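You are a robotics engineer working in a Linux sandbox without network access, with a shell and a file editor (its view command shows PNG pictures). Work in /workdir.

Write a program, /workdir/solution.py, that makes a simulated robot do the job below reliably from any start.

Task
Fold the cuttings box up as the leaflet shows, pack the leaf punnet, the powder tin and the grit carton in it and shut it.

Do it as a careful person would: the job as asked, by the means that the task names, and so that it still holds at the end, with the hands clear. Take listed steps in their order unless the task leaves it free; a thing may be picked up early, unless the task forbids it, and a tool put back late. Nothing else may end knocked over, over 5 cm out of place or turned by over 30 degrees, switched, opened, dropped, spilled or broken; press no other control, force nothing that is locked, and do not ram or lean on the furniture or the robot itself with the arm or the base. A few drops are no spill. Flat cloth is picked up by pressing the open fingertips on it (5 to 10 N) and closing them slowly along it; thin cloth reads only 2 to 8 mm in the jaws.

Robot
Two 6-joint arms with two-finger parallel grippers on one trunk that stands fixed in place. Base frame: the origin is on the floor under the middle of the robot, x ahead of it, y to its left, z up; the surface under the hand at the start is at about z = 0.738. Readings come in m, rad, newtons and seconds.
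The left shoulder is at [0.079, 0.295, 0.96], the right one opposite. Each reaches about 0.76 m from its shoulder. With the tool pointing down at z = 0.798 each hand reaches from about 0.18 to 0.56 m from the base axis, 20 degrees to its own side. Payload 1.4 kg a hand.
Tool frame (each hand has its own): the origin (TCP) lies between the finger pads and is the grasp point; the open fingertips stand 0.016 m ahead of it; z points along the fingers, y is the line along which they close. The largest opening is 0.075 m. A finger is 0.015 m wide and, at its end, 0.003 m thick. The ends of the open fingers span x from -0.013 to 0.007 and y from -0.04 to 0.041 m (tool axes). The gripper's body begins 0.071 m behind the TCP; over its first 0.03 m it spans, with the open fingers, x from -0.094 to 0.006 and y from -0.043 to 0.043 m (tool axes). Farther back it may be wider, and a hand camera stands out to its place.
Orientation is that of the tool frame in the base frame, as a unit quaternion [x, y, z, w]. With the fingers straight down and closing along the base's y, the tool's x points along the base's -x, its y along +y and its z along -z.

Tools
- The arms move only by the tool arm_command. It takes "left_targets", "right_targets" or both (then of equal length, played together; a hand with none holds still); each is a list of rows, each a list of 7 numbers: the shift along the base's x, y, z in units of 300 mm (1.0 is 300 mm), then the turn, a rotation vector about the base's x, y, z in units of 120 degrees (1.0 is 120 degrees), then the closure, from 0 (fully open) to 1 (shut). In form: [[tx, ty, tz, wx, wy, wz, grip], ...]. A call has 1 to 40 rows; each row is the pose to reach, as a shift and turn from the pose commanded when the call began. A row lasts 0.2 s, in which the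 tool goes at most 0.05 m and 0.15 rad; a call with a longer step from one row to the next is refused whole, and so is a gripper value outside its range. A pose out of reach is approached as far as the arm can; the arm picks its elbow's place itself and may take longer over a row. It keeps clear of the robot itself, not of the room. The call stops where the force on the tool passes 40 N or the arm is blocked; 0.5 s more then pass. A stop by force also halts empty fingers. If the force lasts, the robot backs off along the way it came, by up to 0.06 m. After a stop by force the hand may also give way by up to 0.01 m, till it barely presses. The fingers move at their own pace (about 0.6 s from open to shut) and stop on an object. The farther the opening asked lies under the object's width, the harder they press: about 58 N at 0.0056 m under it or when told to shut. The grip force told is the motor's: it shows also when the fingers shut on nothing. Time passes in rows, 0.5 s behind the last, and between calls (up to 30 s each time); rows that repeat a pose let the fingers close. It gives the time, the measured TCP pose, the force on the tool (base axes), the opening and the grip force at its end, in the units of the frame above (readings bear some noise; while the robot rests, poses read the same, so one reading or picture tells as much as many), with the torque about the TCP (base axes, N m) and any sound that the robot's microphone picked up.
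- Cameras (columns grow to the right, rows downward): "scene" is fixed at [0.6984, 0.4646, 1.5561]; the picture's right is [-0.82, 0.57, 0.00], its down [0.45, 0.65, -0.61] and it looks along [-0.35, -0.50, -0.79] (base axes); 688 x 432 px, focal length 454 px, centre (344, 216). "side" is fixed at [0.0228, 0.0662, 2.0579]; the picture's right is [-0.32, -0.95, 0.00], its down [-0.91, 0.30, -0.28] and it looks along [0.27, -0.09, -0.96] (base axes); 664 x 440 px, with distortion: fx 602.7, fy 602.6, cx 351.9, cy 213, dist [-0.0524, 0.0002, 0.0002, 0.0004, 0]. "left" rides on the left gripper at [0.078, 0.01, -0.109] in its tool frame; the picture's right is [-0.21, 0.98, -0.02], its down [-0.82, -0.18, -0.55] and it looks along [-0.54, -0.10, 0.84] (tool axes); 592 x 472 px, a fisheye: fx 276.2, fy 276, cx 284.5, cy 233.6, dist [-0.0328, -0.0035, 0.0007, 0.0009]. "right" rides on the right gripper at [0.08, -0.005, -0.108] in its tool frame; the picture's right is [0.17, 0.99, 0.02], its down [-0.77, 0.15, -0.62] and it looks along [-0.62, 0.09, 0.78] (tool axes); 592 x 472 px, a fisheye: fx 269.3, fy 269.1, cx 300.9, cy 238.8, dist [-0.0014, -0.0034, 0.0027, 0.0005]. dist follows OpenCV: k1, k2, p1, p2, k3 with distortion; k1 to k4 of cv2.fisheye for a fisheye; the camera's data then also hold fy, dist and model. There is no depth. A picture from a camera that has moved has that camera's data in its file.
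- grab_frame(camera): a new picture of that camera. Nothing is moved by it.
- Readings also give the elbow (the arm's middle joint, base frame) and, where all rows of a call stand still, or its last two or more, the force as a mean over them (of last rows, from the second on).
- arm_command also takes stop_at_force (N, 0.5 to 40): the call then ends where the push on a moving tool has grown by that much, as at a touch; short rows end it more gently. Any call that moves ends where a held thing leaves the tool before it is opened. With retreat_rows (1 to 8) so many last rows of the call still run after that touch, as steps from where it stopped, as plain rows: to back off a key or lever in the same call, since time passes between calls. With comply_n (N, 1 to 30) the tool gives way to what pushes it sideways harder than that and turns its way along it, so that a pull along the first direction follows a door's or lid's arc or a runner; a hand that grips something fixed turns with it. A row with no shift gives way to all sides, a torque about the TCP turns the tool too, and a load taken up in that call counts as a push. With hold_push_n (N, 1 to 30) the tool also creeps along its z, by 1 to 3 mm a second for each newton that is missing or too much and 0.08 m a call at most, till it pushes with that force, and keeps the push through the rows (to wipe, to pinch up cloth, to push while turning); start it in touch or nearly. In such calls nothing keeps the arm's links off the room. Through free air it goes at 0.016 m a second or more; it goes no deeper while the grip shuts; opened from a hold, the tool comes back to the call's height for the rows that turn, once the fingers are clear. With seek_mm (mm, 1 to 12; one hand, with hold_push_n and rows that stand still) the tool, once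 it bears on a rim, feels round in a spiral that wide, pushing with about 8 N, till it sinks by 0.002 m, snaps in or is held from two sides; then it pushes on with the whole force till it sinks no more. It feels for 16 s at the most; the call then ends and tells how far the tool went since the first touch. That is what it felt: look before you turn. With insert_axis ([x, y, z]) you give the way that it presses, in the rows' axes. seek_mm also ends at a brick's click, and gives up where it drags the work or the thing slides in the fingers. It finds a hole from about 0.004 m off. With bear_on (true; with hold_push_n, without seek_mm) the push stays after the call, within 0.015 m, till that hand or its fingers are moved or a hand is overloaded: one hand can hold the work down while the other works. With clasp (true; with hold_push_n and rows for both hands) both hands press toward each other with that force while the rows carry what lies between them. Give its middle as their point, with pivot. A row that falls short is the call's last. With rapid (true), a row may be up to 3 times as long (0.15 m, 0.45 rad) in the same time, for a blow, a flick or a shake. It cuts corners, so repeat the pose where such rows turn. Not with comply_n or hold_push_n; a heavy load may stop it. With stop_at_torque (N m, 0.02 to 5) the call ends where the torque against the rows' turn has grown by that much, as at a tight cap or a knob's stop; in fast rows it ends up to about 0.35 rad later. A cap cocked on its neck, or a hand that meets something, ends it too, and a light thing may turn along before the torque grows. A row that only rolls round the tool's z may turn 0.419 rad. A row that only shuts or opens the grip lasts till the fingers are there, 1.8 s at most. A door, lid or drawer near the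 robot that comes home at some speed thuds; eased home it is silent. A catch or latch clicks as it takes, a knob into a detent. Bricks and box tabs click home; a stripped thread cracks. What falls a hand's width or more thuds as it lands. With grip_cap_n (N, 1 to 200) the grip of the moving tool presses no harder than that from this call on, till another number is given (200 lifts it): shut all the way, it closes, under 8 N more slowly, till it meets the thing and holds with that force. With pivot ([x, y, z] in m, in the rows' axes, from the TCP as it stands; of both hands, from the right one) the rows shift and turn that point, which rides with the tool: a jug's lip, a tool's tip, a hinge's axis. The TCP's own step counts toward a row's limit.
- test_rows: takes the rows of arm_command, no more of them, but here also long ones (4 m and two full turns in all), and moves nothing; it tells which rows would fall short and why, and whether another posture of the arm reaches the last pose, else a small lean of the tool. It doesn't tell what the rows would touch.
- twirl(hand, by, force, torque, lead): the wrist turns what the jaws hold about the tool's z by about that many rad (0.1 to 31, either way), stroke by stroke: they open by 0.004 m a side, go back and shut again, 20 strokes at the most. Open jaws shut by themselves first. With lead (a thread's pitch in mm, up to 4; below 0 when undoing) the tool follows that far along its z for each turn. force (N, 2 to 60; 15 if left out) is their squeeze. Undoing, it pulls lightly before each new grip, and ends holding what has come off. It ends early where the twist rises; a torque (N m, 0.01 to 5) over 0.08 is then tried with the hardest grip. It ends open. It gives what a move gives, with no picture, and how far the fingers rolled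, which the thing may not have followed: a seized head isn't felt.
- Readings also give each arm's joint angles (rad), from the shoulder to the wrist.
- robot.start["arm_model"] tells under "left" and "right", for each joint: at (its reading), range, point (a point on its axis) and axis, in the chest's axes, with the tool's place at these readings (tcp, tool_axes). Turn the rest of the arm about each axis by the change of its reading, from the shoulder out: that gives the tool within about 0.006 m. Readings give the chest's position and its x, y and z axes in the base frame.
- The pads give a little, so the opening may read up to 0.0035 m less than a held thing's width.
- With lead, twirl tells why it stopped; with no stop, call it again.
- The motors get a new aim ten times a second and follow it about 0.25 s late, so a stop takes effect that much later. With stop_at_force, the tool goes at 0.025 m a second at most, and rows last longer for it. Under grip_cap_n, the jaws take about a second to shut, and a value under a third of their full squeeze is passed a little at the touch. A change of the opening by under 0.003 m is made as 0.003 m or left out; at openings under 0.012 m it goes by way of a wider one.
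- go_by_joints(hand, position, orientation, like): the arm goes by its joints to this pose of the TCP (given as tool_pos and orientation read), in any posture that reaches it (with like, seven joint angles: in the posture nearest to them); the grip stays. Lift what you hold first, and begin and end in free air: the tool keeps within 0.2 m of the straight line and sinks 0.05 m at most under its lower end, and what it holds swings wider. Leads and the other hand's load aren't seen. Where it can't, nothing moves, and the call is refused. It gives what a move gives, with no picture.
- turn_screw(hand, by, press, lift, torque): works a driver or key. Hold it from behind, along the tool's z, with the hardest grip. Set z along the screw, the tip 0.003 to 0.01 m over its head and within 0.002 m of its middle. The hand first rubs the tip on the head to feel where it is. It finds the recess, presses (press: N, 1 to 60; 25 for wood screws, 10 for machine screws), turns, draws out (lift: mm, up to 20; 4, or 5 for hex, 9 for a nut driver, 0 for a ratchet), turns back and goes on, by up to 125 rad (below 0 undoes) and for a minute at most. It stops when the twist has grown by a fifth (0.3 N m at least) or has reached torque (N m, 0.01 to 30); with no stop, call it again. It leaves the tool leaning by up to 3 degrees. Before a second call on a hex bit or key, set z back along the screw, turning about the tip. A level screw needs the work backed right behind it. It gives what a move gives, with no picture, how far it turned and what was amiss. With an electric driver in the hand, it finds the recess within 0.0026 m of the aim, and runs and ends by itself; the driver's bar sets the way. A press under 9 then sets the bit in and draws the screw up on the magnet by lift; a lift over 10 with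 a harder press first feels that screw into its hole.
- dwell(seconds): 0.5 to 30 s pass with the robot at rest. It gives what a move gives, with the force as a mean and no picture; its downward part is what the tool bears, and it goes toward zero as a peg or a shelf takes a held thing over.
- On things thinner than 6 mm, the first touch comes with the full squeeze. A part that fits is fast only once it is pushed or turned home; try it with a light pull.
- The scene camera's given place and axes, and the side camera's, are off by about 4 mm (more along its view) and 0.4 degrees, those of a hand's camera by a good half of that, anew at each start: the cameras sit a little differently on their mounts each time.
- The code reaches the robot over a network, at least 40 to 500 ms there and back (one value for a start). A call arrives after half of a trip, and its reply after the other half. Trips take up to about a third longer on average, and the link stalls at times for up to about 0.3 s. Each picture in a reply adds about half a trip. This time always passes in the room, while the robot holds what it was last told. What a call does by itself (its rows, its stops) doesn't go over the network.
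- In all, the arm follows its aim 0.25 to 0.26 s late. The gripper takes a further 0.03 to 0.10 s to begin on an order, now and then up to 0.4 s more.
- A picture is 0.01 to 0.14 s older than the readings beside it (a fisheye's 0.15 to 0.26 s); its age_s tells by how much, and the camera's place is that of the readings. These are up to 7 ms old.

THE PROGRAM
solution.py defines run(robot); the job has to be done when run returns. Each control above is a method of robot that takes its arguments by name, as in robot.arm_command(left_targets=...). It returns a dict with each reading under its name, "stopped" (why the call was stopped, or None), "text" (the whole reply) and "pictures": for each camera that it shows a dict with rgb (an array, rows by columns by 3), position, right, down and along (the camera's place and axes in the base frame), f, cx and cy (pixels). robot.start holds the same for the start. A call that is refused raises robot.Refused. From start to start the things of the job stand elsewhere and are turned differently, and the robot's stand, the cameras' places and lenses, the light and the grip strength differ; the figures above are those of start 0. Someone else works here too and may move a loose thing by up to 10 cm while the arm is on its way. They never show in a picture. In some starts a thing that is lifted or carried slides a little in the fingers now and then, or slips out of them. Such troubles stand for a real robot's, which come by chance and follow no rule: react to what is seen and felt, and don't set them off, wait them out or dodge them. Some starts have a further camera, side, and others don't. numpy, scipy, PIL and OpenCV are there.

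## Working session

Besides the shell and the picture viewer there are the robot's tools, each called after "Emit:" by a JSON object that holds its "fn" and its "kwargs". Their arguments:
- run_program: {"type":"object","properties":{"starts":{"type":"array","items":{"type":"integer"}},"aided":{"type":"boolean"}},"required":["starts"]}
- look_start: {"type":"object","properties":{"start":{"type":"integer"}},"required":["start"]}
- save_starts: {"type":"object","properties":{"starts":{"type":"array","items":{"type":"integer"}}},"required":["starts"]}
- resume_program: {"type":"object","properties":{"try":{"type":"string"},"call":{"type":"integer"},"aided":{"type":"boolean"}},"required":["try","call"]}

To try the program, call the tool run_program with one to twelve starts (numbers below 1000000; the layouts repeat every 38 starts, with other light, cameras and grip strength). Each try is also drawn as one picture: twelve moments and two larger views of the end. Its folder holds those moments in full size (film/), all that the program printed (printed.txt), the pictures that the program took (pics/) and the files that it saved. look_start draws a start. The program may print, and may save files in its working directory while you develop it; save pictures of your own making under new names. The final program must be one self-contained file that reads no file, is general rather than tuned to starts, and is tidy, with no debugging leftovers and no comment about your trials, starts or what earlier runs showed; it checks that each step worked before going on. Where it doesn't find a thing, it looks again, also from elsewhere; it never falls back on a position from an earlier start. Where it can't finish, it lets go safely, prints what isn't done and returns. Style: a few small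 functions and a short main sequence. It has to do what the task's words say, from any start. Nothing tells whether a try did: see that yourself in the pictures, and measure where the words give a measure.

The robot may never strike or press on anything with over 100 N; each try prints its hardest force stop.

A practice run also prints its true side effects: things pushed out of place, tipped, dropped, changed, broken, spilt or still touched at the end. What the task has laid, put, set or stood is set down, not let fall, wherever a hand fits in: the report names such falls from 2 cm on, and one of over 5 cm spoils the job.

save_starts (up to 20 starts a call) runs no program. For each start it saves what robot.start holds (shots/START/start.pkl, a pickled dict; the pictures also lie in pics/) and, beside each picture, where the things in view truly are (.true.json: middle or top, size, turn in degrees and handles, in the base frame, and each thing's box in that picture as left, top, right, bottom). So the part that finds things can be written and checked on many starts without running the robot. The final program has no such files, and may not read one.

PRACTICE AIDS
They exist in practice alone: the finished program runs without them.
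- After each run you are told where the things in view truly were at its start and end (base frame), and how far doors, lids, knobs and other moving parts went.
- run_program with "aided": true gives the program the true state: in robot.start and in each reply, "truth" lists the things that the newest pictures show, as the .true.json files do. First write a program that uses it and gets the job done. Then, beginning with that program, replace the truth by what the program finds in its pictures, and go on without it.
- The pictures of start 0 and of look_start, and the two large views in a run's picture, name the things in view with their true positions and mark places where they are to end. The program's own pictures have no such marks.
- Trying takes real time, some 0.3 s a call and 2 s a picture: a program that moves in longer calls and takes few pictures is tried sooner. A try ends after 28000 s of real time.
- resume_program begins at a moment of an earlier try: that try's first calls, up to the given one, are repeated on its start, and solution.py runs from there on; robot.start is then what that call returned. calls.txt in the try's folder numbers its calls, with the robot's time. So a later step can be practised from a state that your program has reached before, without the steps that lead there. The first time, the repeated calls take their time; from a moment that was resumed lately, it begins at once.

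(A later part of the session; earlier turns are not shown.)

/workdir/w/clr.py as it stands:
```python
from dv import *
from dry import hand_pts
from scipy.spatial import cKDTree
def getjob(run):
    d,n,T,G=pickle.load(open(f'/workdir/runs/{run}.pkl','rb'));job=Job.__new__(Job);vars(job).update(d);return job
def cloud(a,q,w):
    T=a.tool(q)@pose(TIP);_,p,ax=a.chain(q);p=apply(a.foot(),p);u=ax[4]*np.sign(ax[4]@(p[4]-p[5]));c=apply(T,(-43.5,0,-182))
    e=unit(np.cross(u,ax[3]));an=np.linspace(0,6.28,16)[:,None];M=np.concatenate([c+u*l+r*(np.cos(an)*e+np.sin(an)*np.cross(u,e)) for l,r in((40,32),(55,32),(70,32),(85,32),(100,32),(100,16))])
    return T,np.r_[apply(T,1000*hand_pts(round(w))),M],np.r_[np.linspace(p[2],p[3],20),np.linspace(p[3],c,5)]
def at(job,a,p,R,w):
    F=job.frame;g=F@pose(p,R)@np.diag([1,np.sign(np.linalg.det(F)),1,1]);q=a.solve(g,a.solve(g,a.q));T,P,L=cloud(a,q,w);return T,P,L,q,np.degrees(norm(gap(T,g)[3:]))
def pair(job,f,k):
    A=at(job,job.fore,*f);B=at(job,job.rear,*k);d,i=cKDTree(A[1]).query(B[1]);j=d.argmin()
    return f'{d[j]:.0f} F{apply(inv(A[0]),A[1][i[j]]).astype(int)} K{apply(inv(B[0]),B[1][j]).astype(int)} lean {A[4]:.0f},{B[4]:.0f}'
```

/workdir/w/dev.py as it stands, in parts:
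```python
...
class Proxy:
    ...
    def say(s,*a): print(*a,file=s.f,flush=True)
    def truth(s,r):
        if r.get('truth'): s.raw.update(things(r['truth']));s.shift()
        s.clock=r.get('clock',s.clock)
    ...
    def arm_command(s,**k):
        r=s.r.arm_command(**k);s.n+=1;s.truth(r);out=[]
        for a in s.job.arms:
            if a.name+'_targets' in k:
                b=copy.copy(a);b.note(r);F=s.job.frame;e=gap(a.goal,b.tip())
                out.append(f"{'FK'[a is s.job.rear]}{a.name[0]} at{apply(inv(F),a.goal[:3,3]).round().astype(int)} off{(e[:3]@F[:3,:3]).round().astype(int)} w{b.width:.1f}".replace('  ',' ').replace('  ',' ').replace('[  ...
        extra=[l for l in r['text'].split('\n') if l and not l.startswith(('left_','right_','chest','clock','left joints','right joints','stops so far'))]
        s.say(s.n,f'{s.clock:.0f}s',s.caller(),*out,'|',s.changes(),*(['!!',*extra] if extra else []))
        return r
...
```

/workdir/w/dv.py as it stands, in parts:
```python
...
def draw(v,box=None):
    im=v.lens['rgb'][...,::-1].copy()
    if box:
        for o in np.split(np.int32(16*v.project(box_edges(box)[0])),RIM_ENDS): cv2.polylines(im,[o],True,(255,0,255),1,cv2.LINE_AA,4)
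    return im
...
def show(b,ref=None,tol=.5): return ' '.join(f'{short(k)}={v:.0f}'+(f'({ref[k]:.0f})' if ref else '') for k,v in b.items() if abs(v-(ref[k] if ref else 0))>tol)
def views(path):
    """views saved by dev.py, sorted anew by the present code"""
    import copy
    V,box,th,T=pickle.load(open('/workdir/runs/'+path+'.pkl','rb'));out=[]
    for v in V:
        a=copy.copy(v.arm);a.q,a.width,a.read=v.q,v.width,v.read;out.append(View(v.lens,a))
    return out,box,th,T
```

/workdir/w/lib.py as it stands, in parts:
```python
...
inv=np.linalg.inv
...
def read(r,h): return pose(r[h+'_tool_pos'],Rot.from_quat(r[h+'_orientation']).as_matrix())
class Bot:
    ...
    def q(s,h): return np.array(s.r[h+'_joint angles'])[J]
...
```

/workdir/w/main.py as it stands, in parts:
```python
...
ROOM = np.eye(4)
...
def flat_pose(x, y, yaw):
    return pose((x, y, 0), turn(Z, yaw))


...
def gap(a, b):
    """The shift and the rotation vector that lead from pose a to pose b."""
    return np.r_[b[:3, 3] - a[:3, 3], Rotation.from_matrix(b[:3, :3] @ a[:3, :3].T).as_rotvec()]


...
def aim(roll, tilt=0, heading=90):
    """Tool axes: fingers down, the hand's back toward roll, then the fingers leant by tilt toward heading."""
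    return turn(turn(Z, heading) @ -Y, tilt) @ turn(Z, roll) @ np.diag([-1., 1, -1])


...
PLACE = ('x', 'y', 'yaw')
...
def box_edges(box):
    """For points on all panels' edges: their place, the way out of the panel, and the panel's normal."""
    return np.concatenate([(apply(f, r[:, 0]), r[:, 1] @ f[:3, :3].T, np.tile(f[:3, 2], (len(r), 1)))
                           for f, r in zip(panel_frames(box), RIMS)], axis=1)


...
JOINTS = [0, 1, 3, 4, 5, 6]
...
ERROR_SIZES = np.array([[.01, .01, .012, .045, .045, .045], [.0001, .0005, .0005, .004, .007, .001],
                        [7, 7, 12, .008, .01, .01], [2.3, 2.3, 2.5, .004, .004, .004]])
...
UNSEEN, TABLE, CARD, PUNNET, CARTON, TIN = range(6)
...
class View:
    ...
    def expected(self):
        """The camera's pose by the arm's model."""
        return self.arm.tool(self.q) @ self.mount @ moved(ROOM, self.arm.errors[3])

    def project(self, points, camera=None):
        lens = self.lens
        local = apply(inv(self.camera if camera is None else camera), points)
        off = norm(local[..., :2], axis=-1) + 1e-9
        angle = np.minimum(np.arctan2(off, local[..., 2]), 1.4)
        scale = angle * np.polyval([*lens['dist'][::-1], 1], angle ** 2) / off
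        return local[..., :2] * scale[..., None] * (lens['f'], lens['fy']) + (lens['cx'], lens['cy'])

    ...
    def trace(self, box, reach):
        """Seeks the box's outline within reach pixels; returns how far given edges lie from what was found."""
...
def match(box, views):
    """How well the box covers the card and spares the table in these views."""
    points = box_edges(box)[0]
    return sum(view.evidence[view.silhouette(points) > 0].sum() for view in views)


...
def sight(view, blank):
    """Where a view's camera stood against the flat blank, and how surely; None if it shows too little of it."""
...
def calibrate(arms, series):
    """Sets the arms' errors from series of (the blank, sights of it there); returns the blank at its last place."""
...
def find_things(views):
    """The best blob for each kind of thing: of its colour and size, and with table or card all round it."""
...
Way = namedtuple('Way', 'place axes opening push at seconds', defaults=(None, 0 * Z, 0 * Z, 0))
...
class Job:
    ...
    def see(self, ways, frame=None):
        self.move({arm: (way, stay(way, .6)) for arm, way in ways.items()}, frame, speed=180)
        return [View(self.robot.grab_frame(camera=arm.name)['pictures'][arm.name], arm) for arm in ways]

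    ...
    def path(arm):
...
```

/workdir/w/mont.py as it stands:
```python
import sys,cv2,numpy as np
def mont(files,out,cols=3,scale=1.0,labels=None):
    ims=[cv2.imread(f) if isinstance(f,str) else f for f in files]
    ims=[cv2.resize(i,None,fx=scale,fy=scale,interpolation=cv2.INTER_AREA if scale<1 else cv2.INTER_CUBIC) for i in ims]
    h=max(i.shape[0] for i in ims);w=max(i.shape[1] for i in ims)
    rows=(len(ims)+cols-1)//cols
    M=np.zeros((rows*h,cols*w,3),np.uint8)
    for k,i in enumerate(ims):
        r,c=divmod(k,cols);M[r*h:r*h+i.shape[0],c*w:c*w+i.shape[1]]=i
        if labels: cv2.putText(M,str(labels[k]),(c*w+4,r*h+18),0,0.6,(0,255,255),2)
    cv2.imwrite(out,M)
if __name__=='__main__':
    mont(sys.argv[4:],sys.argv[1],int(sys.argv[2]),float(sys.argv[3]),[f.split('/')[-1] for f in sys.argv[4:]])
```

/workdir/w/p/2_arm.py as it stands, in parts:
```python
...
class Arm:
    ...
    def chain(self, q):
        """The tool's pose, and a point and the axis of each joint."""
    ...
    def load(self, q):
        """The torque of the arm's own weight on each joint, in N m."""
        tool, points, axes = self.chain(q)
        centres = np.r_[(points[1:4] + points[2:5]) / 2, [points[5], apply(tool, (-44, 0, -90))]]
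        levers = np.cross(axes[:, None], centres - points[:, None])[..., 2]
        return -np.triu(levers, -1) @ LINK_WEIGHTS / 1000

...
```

```bash
cd /workdir/w; python - <<'E'
from clr import *
import re
np.set_printoptions(precision=0)
run='060_start0'
for l in open(f'../runs/{run}/log.txt'):
    m=re.match(r'(\d+) \d+s (\w+):(\d+)',l)
    if not m or 'Fl at' not in l or not(55<int(m[1])<135): continue
    job=getjob(f'{run}/st/{m[1]}');a=job.fore
    if norm(a.push)==0: print(m[1],m[2][:4],'aim-q',1000*(a.last_row[0]-a.q),'s',a.sliding.round().astype(int),'off',gap(a.goal,a.tip())[:3])
E
```

```text
56 lay_ aim-q [-3. -4.  9. -9.  1.  2.] s [-1  1 -1  1  1  1] off [ 1. -0.  0.]
57 lay_ aim-q [-2. -1. -1. -1. -1. -1.] s [ 1  0  1 -1  0 -1] off [-2. -1. -1.]
60 lay_ aim-q [-2. -1. -1. -1. -1. -1.] s [ 1  0  1 -1  0 -1] off [-2. -1. -1.]
61 lay_ aim-q [ -1.   3. -14.   8.   1.   3.] s [-1 -1  1 -1  1  1] off [-3.  1. -2.]
62 lay_ aim-q [  2.   9. -10.   4.   1.  -1.] s [ 1  1 -1 -1  0  1] off [ 0. -1.  0.]
64 lay_ aim-q [-2.  1.  3. -2.  1.  5.] s [-1  1 -1 -1 -1 -1] off [ 2. -0.  0.]
66 lay_ aim-q [ 3.  4. -4. -1. -1.  2.] s [ 1  1 -1  1  1  1] off [-0.  1. -0.]
68 lay_ aim-q [  3.   3.   6. -10.   1.   9.] s [ 1  1 -1 -1 -1 -1] off [ 1. -1.  2.]
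70 lay_ aim-q [-1.  3.  2. -5.  1. -2.] s [ 1  1 -1  1  1 -1] off [-1. -1.  1.]
72 lay_ aim-q [ -3.   1. -12.   5.  -1.   5.] s [-1 -1  1 -1 -1 -1] off [-3.  1. -1.]
74 lay_ aim-q [  2.   6.   3. -10.   2.   4.] s [ 1 -1  1 -1  1  1] off [-1.  1.  2.]
76 lay_ aim-q [-0.  7. -8.  1. -1.  2.] s [ 1  1 -1  1  1  1] off [-1.  1.  1.]
78 lay_ aim-q [-3. -5. -0.  1. -4. -1.] s [ 1 -1 -1  1  1  1] off [ 0. -2.  2.]
79 lay_ aim-q [  5.   6. -14.   7.   1.  14.] s [-1  1 -1  1  1  1] off [-1.  3. -2.]
96 look aim-q [ 3.  3. -2. -2.  2.  3.] s [-1  1 -1 -1  1  0] off [ 1.  2. -0.]
97 look aim-q [ 6.  1.  4. -6.  4.  9.] s [ 1  1 -1  1 -1 -1] off [ 1. -0.  0.]
100 look aim-q [ 6.  1.  4. -6.  4.  9.] s [ 1  1 -1  1 -1 -1] off [ 1. -0.  0.]
101 look aim-q [-6. -3.  4. -8. -3. -1.] s [-1 -1  1 -1  1  1] off [-1. -0.  1.]
102 nip aim-q [-4.  0. -1.  7.  0.  3.] s [ 1  1  1 -1  1  0] off [-2. -0. -3.]
106 nip aim-q [ 5. -3. -4.  3.  7.  9.] s [ 1 -1  1 -1  1  1] off [-1.  1. -1.]
107 nip aim-q [ -5.  17. -29.  16.  -2.  -1.] s [-1  1  1 -1 -1 -1] off [-3.  0. -3.]
109 unti aim-q [  0.   1. -23.  74.   2.   5.] s [ 0 -1  1  1  0 -1] off [11. -8. -5.]
110 look aim-q [ -0.   5. -29.  75.   2.   4.] s [ 0 -1  1  1  0 -1] off [11. -8. -5.]
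111 look aim-q [ 4. -2.  2. -5.  3.  6.] s [ 1 -1  1 -1  1  1] off [-1.  1.  0.]
114 look aim-q [ 4. -2.  2. -5.  3.  6.] s [ 1 -1  1 -1  1  1] off [-1.  1.  0.]
115 look aim-q [-5. -8.  4.  0. -3.  1.] s [-1 -1  1 -1  1  1] off [ 0.  0. -1.]
116 nip aim-q [-3.  3. -2.  1.  1.  2.] s [ 1  1  1 -1  1  0] off [-2.  1. -2.]
120 nip aim-q [  2. -11.   5.  -2.   3.   2.] s [ 1 -1  1 -1  1  1] off [-1.  0. -1.]
121 nip aim-q [-6. 11. -7.  7. -1. -0.] s [-1  1  1 -1 -1 -1] off [-1. -2. -1.]
123 unti aim-q [  1. -26.  58.  69.  -4.   3.] s [ 0 -1 -1  1  0 -1] off [ 24. -14.   4.]
124 look aim-q [  2. -14.  24.  67.  -2.   5.] s [ 0 -1 -1  1  0 -1] off [ 19. -11.   1.]
125 look aim-q [ 1. -4. -0.  1.  0.  5.] s [ 1 -1  1 -1  1  1] off [-1.  0. -1.]
128 look aim-q [ 1. -6.  1.  0. -2.  5.] s [ 1 -1  1 -1  1  1] off [-1.  1. -1.]
129 look aim-q [-7. -2.  2. -5. -3.  6.] s [-1 -1  1 -1  1  1] off [-1.  0.  1.]
130 nip aim-q [-1.  2.  3.  1. -0.  3.] s [ 1  1  1 -1 -1 -1] off [-1. -2. -2.]
132 unti aim-q [  0. -19.  43.  72.  -1.   2.] s [ 0  1 -1  1 -1  0] off [ 21. -14.  -3.]
133 look aim-q [  0. -26.  57.  63.  -1.   2.] s [ 0  1 -1  1 -1  0] off [ 21. -14.  -2.]
134 look aim-q [ 0.  2.  2. -7. -0.  2.] s [ 1 -1  1 -1  1  1] off [-1.  0.  2.]
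```

```bash
cd /workdir/w; python - <<'E'
from clr import *
np.set_printoptions(precision=3)
for n in(34,61,107,109,110,123,124,132):
    job=getjob(f'060_start0/st/{n}');a=job.fore;print(n,a.q,a.last_row[0],gap(a.sent,a.read),a.read[:3,3])
E
grep -E '^(109|123|124) ' ../runs/060_start0/log.txt
```

```text
34 [0.188 1.296 0.382 1.229 1.507 0.961] [0.187 1.295 0.38  1.232 1.508 0.963] [-0.238 -0.61  -1.355  0.     0.001 -0.003] [596.3 150.6 827.9]
61 [ 0.173  0.383  1.749  0.944  1.513 -0.353] [ 0.172  0.387  1.735  0.952  1.514 -0.35 ] [-2.309 -0.064 -2.292 -0.     0.003 -0.005] [388.6 248.1 882. ]
107 [ 0.563  1.205  0.798  1.115  1.479 -1.015] [ 0.559  1.222  0.769  1.131  1.477 -1.016] [-1.895 -1.109  1.194 -0.001 -0.005 -0.004] [491.9  53.4 762.9]
109 [ 0.563  1.142  0.455  1.435  1.479 -1.023] [ 0.563  1.143  0.431  1.508  1.481 -1.018] [11.671 -7.428 -5.346 -0.029 -0.043 -0.005] [503.7  46.4 879.4]
110 [ 0.563  1.141  0.457  1.434  1.479 -1.022] [ 0.563  1.146  0.428  1.508  1.481 -1.018] [11.157 -7.439 -4.836 -0.029 -0.042 -0.005] [503.5  46.2 879.4]
123 [ 0.563  1.157  0.388  1.44   1.483 -1.012] [ 0.565  1.131  0.446  1.508  1.479 -1.009] [ 22.375 -12.392   2.114  -0.05   -0.088  -0.001] [511.8  41.4 888.9]
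124 [ 0.563  1.147  0.422  1.441  1.481 -1.014] [ 0.565  1.133  0.446  1.508  1.479 -1.009] [17.484 -9.604 -1.142 -0.04  -0.066 -0.004] [506.9  44.2 885.1]
132 [ 0.567  1.152  0.426  1.437  1.479 -1.006] [ 0.567  1.133  0.468  1.508  1.478 -1.004] [ 20.44  -12.724   0.848  -0.05   -0.081  -0.002] [505.3  42.1 881.7]
109 213s until:609 Fl at[-104 -20 130] off[-11 8 -5] w39.3 Kr at[0 310 130] off[0 1 0] w10.0 | x=377
123 254s until:609 Fl at[-104 -20 130] off[-24 15 4] w40.5 Kr at[0 310 130] off[1 0 -1] w10.0 | 
124 255s look:590 Fl at[-104 -20 130] off[-18 11 1] w40.5 Kr at[0 310 130] off[1 0 -1] w10.0 | 
```

```bash
cd /workdir/w; python - <<'E'
from dv import *
I=[]
for p in('060_start0/v/30','060_start0/v/35'):
    V,box,th,T=views(p);v=V[0];im=draw(v,box);c=T['grit carton'];print(c,th[CARTON],find_things(V).get(CARTON),v.camera[:3,3])
    for P in(np.array(c['centre'])*1000+10*Z,): cv2.circle(im,np.int32(v.project(P)),4,(255,0,0),-1)
    I+=[im]
mont(I,'/tmp/a.png',2,1)
E
```

```text
{'name': 'grit carton', 'centre': array([0.57, 0.17, 0.01]), 'size': [0.067, 0.043, 0.021], 'yaw': np.float64(-133.34727478184018), 'tilt': 0, 'foot_top_z': [0.738, 0.759]} Thing(place=array([566.5, 167.5,   0. ]), heading=45.0, length=np.float64(69.88224792480469), width=np.float64(48.66904067993164)) Thing(place=array([587., 164.,   0.]), heading=45.0, length=np.float64(71.29645538330078), width=np.float64(45.84061813354492)) [495.5  117.91 186.34]
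{'name': 'grit carton', 'centre': array([0.57, 0.17, 0.01]), 'size': [0.067, 0.043, 0.021], 'yaw': np.float64(-133.34727478184018), 'tilt': 0, 'foot_top_z': [0.738, 0.759]} Thing(place=array([587., 164.,   0.]), heading=45.0, length=np.float64(71.29645538330078), width=np.float64(45.84061813354492)) Thing(place=array([586.5, 163.5,   0. ]), heading=45.0, length=np.float64(69.88224792480469), width=np.float64(45.84061813354492)) [508.72 115.36 183.38]
```

View /tmp/a.png

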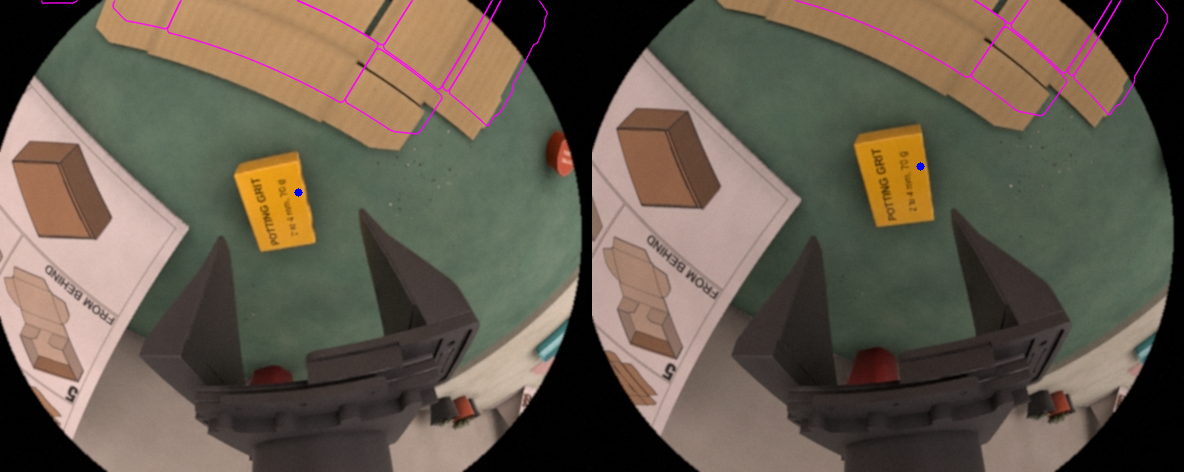

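```bash
cd /workdir/w; python - <<'E'
from clr import *
np.set_printoptions(precision=3)
j1=getjob('060_start0/st/34');j2=getjob('060_start0/st/101')
print(j1.arms[0].errors,j2.arms[0].errors,sep='\n')
for n in(4,7,10,13,30,35,45):
    V,box,th,T=views(f'060_start0/v/{n}');v=V[0];v.arm.errors=j1.arms[0].errors;v.camera=v.expected();s=sight(v,j1.box)
    if s:
        c=flat_pose(*map(j1.box.get,PLACE))@s.camera;print(n,v.q,gap(v.expected(),c),v.mount[:3,3],v.lens['age_s'])
        print('   fk-read',gap(v.arm.chain(v.q)[0],v.arm.read))
E
```

```text
[[-0.    -0.007  0.012  0.061  0.056  0.029]
 [-0.     0.001  0.001  0.012  0.017 -0.   ]
 [ 5.174 -1.054 -3.841 -0.    -0.015  0.   ]
 [-0.118 -0.205 -2.28  -0.     0.001  0.   ]]
[[-0.001 -0.015  0.011  0.067  0.055  0.028]
 [ 0.     0.001  0.001  0.011  0.018 -0.   ]
 [ 4.878 -1.998 -4.628 -0.001 -0.014  0.001]
 [ 0.895 -2.765 -2.142 -0.003  0.003  0.001]]
4 [0.444 0.31  1.585 1.255 1.56  0.444] [ 0.129  0.415  0.287 -0.    -0.001  0.003] [  77.302    9.049 -108.036] 0.228
   fk-read [ 0. -0.  0.  0.  0.  0.]
7 [0.413 0.303 1.586 0.928 1.703 0.389] [-0.567  1.009 -0.999 -0.003 -0.001 -0.002] [  77.476    8.854 -107.821] 0.249
   fk-read [ 0. -0.  0. -0.  0. -0.]
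10 [-0.176  0.197  1.718  0.88   1.512 -0.168] [ 0.409  0.343 -0.36   0.001  0.001 -0.001] [  77.08     9.096 -108.148] 0.244
   fk-read [ 0. -0.  0. -0.  0.  0.]
13 [-0.187  0.209  1.712  1.239  1.576 -0.193] [ 0.69  -0.431  0.07  -0.     0.    -0.002] [  77.233    8.961 -108.16 ] 0.255
   fk-read [ 0.  0. -0.  0.  0. -0.]
30 [0.189 1.285 0.414 1.298 1.509 0.95 ] [-19.541   3.287  -1.025   0.006   0.001   0.   ] [  77.016    8.952 -108.197] 0.241
   fk-read [ 0. -0. -0. -0.  0.  0.]
35 [0.188 1.296 0.382 1.229 1.507 0.961] [-21.51    2.448  -0.274   0.008  -0.009  -0.   ] [  76.884    9.197 -108.077] 0.256
   fk-read [ 0. -0.  0. -0. -0.  0.]
45 [0.423 0.433 1.493 1.02  1.565 0.381] [-0.881  0.67  -0.261 -0.    -0.    -0.   ] [  77.159    8.947 -108.171] 0.229
   fk-read [ 0. -0. -0.  0. -0.  0.]
```

```bash
cd /workdir/w; python - <<'E'
s=open('dev.py').read()
s=s.replace("s.truth(r);out=[]","s.truth(r);out=[];s.last=r")
open('dev.py','w').write(s)
E
cat > ../solution.py <<'E'
import sys;sys.path.insert(0,'/workdir/w')
import dev
from main import *
def do(job):
    a=job.arms[0];P=job.robot;np.set_printoptions(precision=3)
    for x,y,z in((400,165,70),(450,165,70),(480,165,70),(500,165,70),(520,165,70),(540,165,70),(560,165,70),(580,165,70),(500,165,70),(500,300,70),(540,300,70),(580,300,70)):
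        v=job.see({a:Way((x,y,z),aim(45),0)},ROOM)[0];s=sight(v,job.box);r=P.last
        P.say('X',x,y,a.q,np.array(r['left_joint angles'])[JOINTS]-a.q,r['left_contact_force'],s and gap(v.expected(),flat_pose(*map(job.box.get,PLACE))@s.camera))
def run(robot): dev.run(robot,9,9,'060_start0/st/14',do)
E
```

```text
(no output)
```

Emit:
{"fn": "resume_program", "kwargs": {"try": "060_start0", "call": 14, "aided": true}}

```text
start 0: the program ran to its end; ended at 42 s after 24 calls; force stops 0; side effects: none; picture: runs/061_start0/film.png
truly, at the start (base frame, m): cuttings box middle [0.387, 0.072, 0.739], turned -174.0 degrees; leaf punnet middle [0.358, -0.304, 0.748], turned 26.0 degrees; cuttings box inside top [0.387, 0.07, 0.741], turned -174.0 degrees; powder tin middle [0.362, 0.353, 0.748], turned -54.0 degrees; grit carton middle [0.577, 0.16, 0.748], turned -134.0 degrees; cuttings box right lid wing middle [0.311, -0.124, 0.739], turned to 0.0 degrees (shut 90.0, open 0.0); cuttings box right back ear middle [0.29, -0.033, 0.739], turned to 0.0 degrees (shut 90.0, open 0.0); cuttings box lid middle [0.406, -0.111, 0.739], turned to -0.0 degrees (shut 90.0, open 0.0); cuttings box back wall middle [0.397, -0.022, 0.739], turned to -0.0 degrees (shut 90.0, open 0.0); cuttings box inner wall middle [0.371, 0.223, 0.739], turned to -0.0 degrees (shut 90.0, open 0.0); cuttings box lid flap middle [0.415, -0.196, 0.739], turned to 0.0 degrees (shut 90.0, open 0.0); cuttings box wall top middle [0.374, 0.195, 0.739], turned to -0.0 degrees (shut 90.0, open 0.0); cuttings box right side middle [0.28, 0.061, 0.739], turned to -0.0 degrees (shut 90.0, open 0.0); cuttings box front wall middle [0.377, 0.166, 0.739], turned to -0.0 degrees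 (shut 90.0, open 0.0); cuttings box right front ear middle [0.27, 0.155, 0.739], turned to -0.0 degrees (shut 90.0, open 0.0); cuttings box left lid wing middle [0.502, -0.104, 0.739], turned to 0.0 degrees (shut 90.0, open 0.0)
truly, at the end (base frame, m): cuttings box middle [0.387, 0.072, 0.739], turned -174.0 degrees; leaf punnet middle [0.358, -0.304, 0.748], turned 26.0 degrees; cuttings box inside top [0.387, 0.07, 0.741], turned -174.0 degrees; powder tin middle [0.362, 0.353, 0.748], turned -54.0 degrees; grit carton middle [0.577, 0.16, 0.748], turned -134.0 degrees; cuttings box left front ear middle [0.483, 0.178, 0.739], turned to -0.0 degrees (shut 90.0, open 0.0); potted star-shaped haworthia middle [0.744, 0.425, 0.786], turned -75.0 degrees; cuttings box inner wall middle [0.371, 0.223, 0.739], turned to -0.0 degrees (shut 90.0, open 0.0); cuttings box wall top middle [0.374, 0.195, 0.739], turned to -0.0 degrees (shut 90.0, open 0.0); cuttings box left side middle [0.493, 0.083, 0.739], turned to -0.0 degrees (shut 90.0, open 0.0); cuttings box front wall middle [0.377, 0.166, 0.739], turned to -0.0 degrees (shut 90.0, open 0.0); potted many-leaved echeveria middle [0.834, 0.309, 0.783], turned -111.0 degrees; cuttings box lid flap middle [0.415, -0.196, 0.739], turned to 0.0 degrees (shut 90.0, open 0.0); cuttings box right lid wing middle [0.311, -0.124, 0.739], turned to 0.0 degrees (shut 90.0, open 0.0); cuttings box left back ear middle [0.503, -0.011, 0.739], turned to 0.0 degrees (shut 90.0, open 0.0); cuttings box lid middle [0.406, -0.111, 0.739], turned to -0.0 degrees (shut 90.0, open 0.0)
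truly, parts that move: cuttings box right lid wing turns from 90 (shut) to 0 (open) degrees: 0 at the start, 0 to 0 on the way, 0 at the end; cuttings box right back ear turns from 90 (shut) to 0 (open) degrees: 0 at the start, 0 to 0 on the way, 0 at the end; cuttings box lid turns from 90 (shut) to 0 (open) degrees: -0 at the start, -0 to -0 on the way, -0 at the end; cuttings box back wall turns from 90 (shut) to 0 (open) degrees: -0 at the start, -0 to -0 on the way, -0 at the end; cuttings box inner wall turns from 90 (shut) to 0 (open) degrees: -0 at the start, -0 to -0 on the way, -0 at the end; cuttings box lid flap turns from 90 (shut) to 0 (open) degrees: 0 at the start, 0 to 0 on the way, 0 at the end; cuttings box wall top turns from 90 (shut) to 0 (open) degrees: -0 at the start, -0 to -0 on the way, -0 at the end; cuttings box right side turns from 90 (shut) to 0 (open) degrees: -0 at the start, -0 to -0 on the way, -0 at the end
The box is folded, packed and shut.
```

```bash
cd /workdir; grep -E '^X|!!|END' runs/061*/log.txt | tr -s ' '
```

```text
X 400 165 [0.282 0.563 1.732 0.778 1.508 1.036] [-0.001 -0.001 0.001 -0.001 0. -0.001] [-2.4, 1.1, -0.9] [-1.299 -0.487 0.195 -0. 0.001 0. ]
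X 450 165 [0.243 0.727 1.445 0.897 1.51 0.996] [-0. 0.001 -0.002 0.002 0. -0.001] [-2.2, 0.5, 0.2] [-2.983 -1.261 0.126 -0. -0.003 -0.002]
X 480 165 [0.226 0.844 1.241 0.984 1.508 0.978] [ 0.001 -0.001 -0. -0. 0.002 -0.001] [-0.8, -0.1, 0.0] [-2.791 -0.039 0.348 -0.005 -0. -0.003]
X 500 165 [0.217 0.936 1.072 1.065 1.508 0.969] [ 0.001 -0.001 -0. 0. 0.002 -0. ] [-2.7, -0.1, -0.1] [-5.507 -0.053 0.425 -0.004 -0.005 -0.005]
X 520 165 [0.207 1.044 0.872 1.158 1.508 0.96 ] [ 0.001 -0.004 0.004 -0.004 0. -0. ] [1.3, -0.7, 0.8] [-9.886 -0.095 0.176 0.002 -0.003 -0.003]
X 540 165 [0.201 1.191 0.59 1.292 1.508 0.953] [ 0. -0.002 0.003 -0.002 -0. 0.002] [0.3, -0.1, -0.4] [-15.511 1.695 -0.368 0.001 0.001 -0.003]
X 560 165 [0.192 1.304 0.372 1.351 1.507 0.955] [-0. -0.009 0.015 -0.009 -0.001 -0. ] [2.3, -0.7, -0.6] [-19.905 2.663 -1.114 0.005 0.004 -0.001]
X 580 165 [0.184 1.288 0.41 1.244 1.506 0.964] [ 0.001 -0.009 0.018 -0.01 0. -0.001] [2.4, 0.3, -1.1] [-21.99 -0.127 -0.7 0.012 -0.011 -0.003]
X 500 165 [0.219 0.929 1.088 1.058 1.51 0.973] [-0.001 0.001 -0.002 0.003 0.001 0.001] [-0.2, -0.4, -0.7] [-4.687 1.092 0.324 -0.002 -0.005 -0. ]
X 500 300 [-0.074 0.901 1.141 1.042 1.52 0.68 ] [ 0.001 0.001 -0.003 0.002 0. 0.001] [-1.4, -0.4, 0.4] [-7.041 -4.745 -0.241 0.02 -0.02 0.006]
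X 540 300 [-0.061 1.124 0.714 1.238 1.517 0.693] [ 0. -0.002 0.002 -0.002 0. 0.002] [-1.2, -0.5, -0.2] [-9.223 -0.449 -0.451 0.01 0.015 0.003]
X 580 300 [-0.056 1.283 0.381 1.298 1.513 0.711] [ 0. -0.009 0.015 -0.01 -0. -0.001] [-0.5, -0.2, 0.3] None
END The box is folded, packed and shut.
```

```bash
cd /workdir/w; cat > cal3.py <<'E'
from clr import *
import main,glob
np.set_printoptions(precision=3)
def gather(run,lo,hi,job):
    S=[]
    for n in sorted(int(f.split('/')[-1][:-4]) for f in glob.glob(f'../runs/{run}/v/*.pkl')):
        if lo<=n<=hi:
            for v in views(f'{run}/v/{n}')[0]:
                v.arm=job.arms[v.arm.name=='right'];v.camera=v.expected();s=sight(v,job.box)
                if s: S.append(s)
    return job.box,S
if __name__=='__main__':
    j1=getjob('060_start0/st/34');j2=getjob('060_start0/st/101');j2.arms=j1.arms
    b,S=gather('060_start0',0,45,j1);S+=gather('061_start0',0,32,j1)[1];series=[(b,S),gather('060_start0',53,101,j2)]
    E=ERROR_SIZES.copy()
    for k in(1,10):
        main.ERROR_SIZES=E*np.c_[[k,1,k,1]];print(show(calibrate(j1.arms,series)),j1.arms[0].errors,j1.arms[1].errors,sep='\n')
        for b,S in series:
            P=[s.view.expected()@inv(s.camera) for s in S];m=flat_pose(np.median([p[0,3] for p in P]),np.median([p[1,3] for p in P]),np.median([np.degrees(np.arctan2(p[1,0],p[0,0]))%360 for p in P]))
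            print(*[f'{s.view.arm.name[0]}{s.view.q[2]:.2f}:{gap(s.view.expected(),m@s.camera)[:3].round().astype(int)}' for s in sorted(S,key=lambda s:s.view.q[2])])
E
python cal3.py | tr -s ' '
```

```text
x=386 y=44 yaw=181
[[ 0.001 0.029 -0.074 0.127 0.052 0.026]
 [ 0. 0.001 -0.001 0.027 0.01 0. ]
 [ 1.272 -0.237 -10.416 0.002 -0.022 -0.001]
 [ 0.629 -5.602 -0.984 -0.005 0.004 0.002]]
[[ 0.003 0.002 0.005 0.004 -0.008 0.009]
 [-0. 0.001 0. 0.008 0.014 -0. ]
 [-1.272 0.237 -2.753 -0.002 -0.019 0.003]
 [-0.553 -0.499 -2.565 -0.004 0.001 0.001]]
l0.37:[-7 1 0] l0.38:[-8 1 1] l0.41:[-9 -1 1] l0.41:[-7 2 0] l0.59:[-5 1 0] l0.87:[-2 0 1] l1.07:[0 0 1] l1.09:[1 1 0] l1.24:[1 1 0] l1.45:[-1 0 0] r1.45:[0 1 1] l1.49:[ 4 0 -3] r1.58:[-1 2 1] l1.59:[ 5 0 -4] l1.59:[ 4 0 -4] r1.59:[-1 2 0] r1.71:[ 0 0 -1] l1.71:[ 5 -6 -5] l1.72:[ 4 -5 -5] r1.72:[0 0 0] l1.73:[-2 2 0] r1.97:[0 0 0]
l0.96:[2 0 1] r1.00:[-3 -2 0] r1.25:[0 0 0] l1.34:[0 0 0] l1.37:[5 5 0] r1.39:[0 0 1] r1.45:[1 0 1] l1.48:[ 4 -1 -3] r1.58:[ 0 1 -1] l1.58:[ 1 0 -1] l1.58:[ 0 0 -2] r1.59:[-1 0 -2] l1.66:[-2 0 0] r1.67:[0 0 0] r1.68:[ 1 -1 0] r1.68:[0 0 0] l1.71:[1 1 1] l1.74:[0 4 0] l1.78:[-3 -2 1] r1.84:[0 0 0] r2.26:[ 0 -1 0] l2.28:[-3 5 -3]
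x=387 y=43 yaw=181
[[ 0.002 0.053 -0.092 0.131 0.052 0.028]
 [-0. 0. -0. 0.026 0.012 0. ]
 [ 0.579 0.5 -9.53 -0.002 -0.028 -0.002]
 [ 0.426 -5.859 -0.894 -0.005 0.005 0.002]]
[[ 0.003 0.003 0.004 0.004 -0.008 0.009]
 [ 0. 0.001 0. 0.008 0.014 -0. ]
 [-0.578 -0.495 -2.767 -0.002 -0.02 0.003]
 [-0.542 -0.524 -2.572 -0.004 0.001 0.001]]
l0.37:[-5 1 0] l0.38:[-7 1 1] l0.41:[-8 -2 1] l0.41:[-5 2 0] l0.59:[-3 1 0] l0.87:[-1 0 1] l1.07:[0 0 1] l1.09:[1 1 0] l1.24:[1 1 0] l1.45:[-1 0 0] r1.45:[0 1 1] l1.49:[ 4 0 -3] r1.58:[-1 2 1] l1.59:[ 5 1 -4] l1.59:[ 4 0 -5] r1.59:[-1 2 0] r1.71:[ 0 0 -1] l1.71:[ 4 -8 -5] l1.72:[ 3 -7 -5] r1.72:[0 0 0] l1.73:[-2 2 0] r1.97:[0 0 0]
l0.96:[3 0 1] r1.00:[-2 -2 0] r1.25:[0 0 0] l1.34:[0 0 0] l1.37:[5 5 0] r1.39:[0 0 1] r1.45:[1 0 1] l1.48:[ 4 0 -3] r1.58:[ 0 1 -1] l1.58:[ 1 0 -2] l1.58:[ 0 1 -2] r1.59:[-1 0 -2] l1.66:[-3 0 0] r1.67:[0 0 0] r1.68:[ 1 -1 0] r1.68:[0 0 0] l1.71:[0 2 1] l1.74:[1 5 0] l1.78:[-4 -3 1] r1.84:[0 0 0] r2.26:[ 0 -1 0] l2.28:[-4 5 -3]
```

```bash
cd /workdir/w; python - <<'E'
from cal3 import *
j1=getjob('060_start0/st/34');S=gather('061_start0',0,32,j1)[1];I=[]
for s in S:
    C=inv(s.weight.T@s.weight);v=s.view;v.camera=flat_pose(*map(j1.box.get,PLACE))@s.camera;r=v.trace(j1.box,4)(box_edges(j1.box))
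    print(v.q[2].round(2),np.sqrt(np.diag(C)),len(r),r.std().round(2));I.append(draw(v,j1.box)[:300])
mont([I[1],I[6]],'/tmp/a.png',2,1)
L=pickle.load(open('../runs/004_start0/log.pkl','rb'));print(type(L),[k for k in (L if isinstance(L,dict) else L[0])])
E
cat cal2.py | head -40
```

```text
1.73 [1.539 1.405 0.59  0.006 0.005 0.003] 185 0.41
1.45 [1.187 1.064 0.704 0.005 0.004 0.003] 185 0.37
1.24 [1.38  1.207 0.957 0.006 0.005 0.003] 184 0.49
1.07 [1.815 1.348 1.124 0.007 0.006 0.003] 165 0.46
0.87 [1.955 1.633 1.375 0.009 0.006 0.003] 158 0.49
0.59 [1.912 1.827 1.605 0.011 0.006 0.004] 148 0.39
0.37 [1.799 1.96  1.84  0.012 0.006 0.004] 134 0.44
0.41 [1.856 2.791 2.784 0.019 0.007 0.005] 112 0.38
1.09 [1.814 1.353 1.127 0.007 0.006 0.003] 164 0.39
<class 'dict'> ['start', 'log']
from lib import *
from scipy.optimize import least_squares
np.set_printoptions(suppress=True,linewidth=200)
D=pickle.load(open('cal1.pkl','rb'))
I=np.eye(4)
sc=np.array([1e3,1e3,1e3,57.3,57.3,57.3])
for (s,h),L in D.items():
    st=pickle.load(open(f'/workdir/shots/{s}/start.pkl','rb'));K=Kin(st,h)
    Q=[K.ik(Tr,q) for q,Tr,Tt,n,_ in L]
    def grav(q):
        Lk=K.chain(q);a=np.einsum('nij,nj->ni',Lk[:,:3,:3],K.ax);p=np.einsum('nij,nj->ni',Lk[:,:3,:3],K.pt)+Lk[:,:3,3]
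        T=Lk[-1]@K.home
        com=[(1,(p[1]+p[2])/2,1.3),(2,(p[2]+p[3])/2,0.9),(3,(p[3]+p[4])/2,.45),(4,p[5],.35),(5,apply(T,[-.044,0,-.09]),.6)]
        return np.array([sum(m*np.cross(c-p[j],[0,0,-9.81])@a[j] for k,c,m in com if k>=j) for j in range(6)])
    G=[grav(q) for q in Q]
    for name,use in(('off+cam',[1,0,1,0]),('off+base+cam',[1,1,1,0]),('+sag',[1,1,1,1])):
        def res(x,raw=False):
            x=x.reshape(4,6)*np.array(use)[:,None]
            O=pose(K.pt[0])
            r=np.array([gap(O@step(I,x[1])@inv(O)@K.fk(q+x[0]+x[3]*g)@step(I,x[2]),l[2]) for q,g,l in zip(Q,G,L)])
            if raw: return r
            return np.r_[(r*[1e3,1e3,1e3,200,200,200]).ravel(),x[0]/0.05,x[1]/[.005,.005,.005,.02,.02,.02],x[2]/[.002,.002,.002,.005,.005,.005],x[3]/.01]
        o=least_squares(res,np.zeros(24),x_scale=.01,loss='soft_l1')
        x=o.x.reshape(4,6)
        print(s,h,len(L),name.ljust(13),(res(o.x,True).std(0)*sc).round(2),*( [np.degrees(x[0]).round(1),(x[1]*sc).round(1),(x[2]*sc).round(1),np.degrees(x[3]).round(2)] if use[3] else []))
from collections import defaultdict
R=defaultdict(list)
for L in D.values():
    for l in L:
        d=l[4]
        for e,m in zip(d['E'][d['ok']],d['mm'][d['ok']]): R[e].append(m)
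for e in sorted(R):
    if e<25: print(OUT[e]*1000,OUT[(e+1)%len(OUT)]*1000,np.median(R[e]).round(2),np.median(R.get(48-e,[0])).round(2))
print(np.median(R[49]))
```

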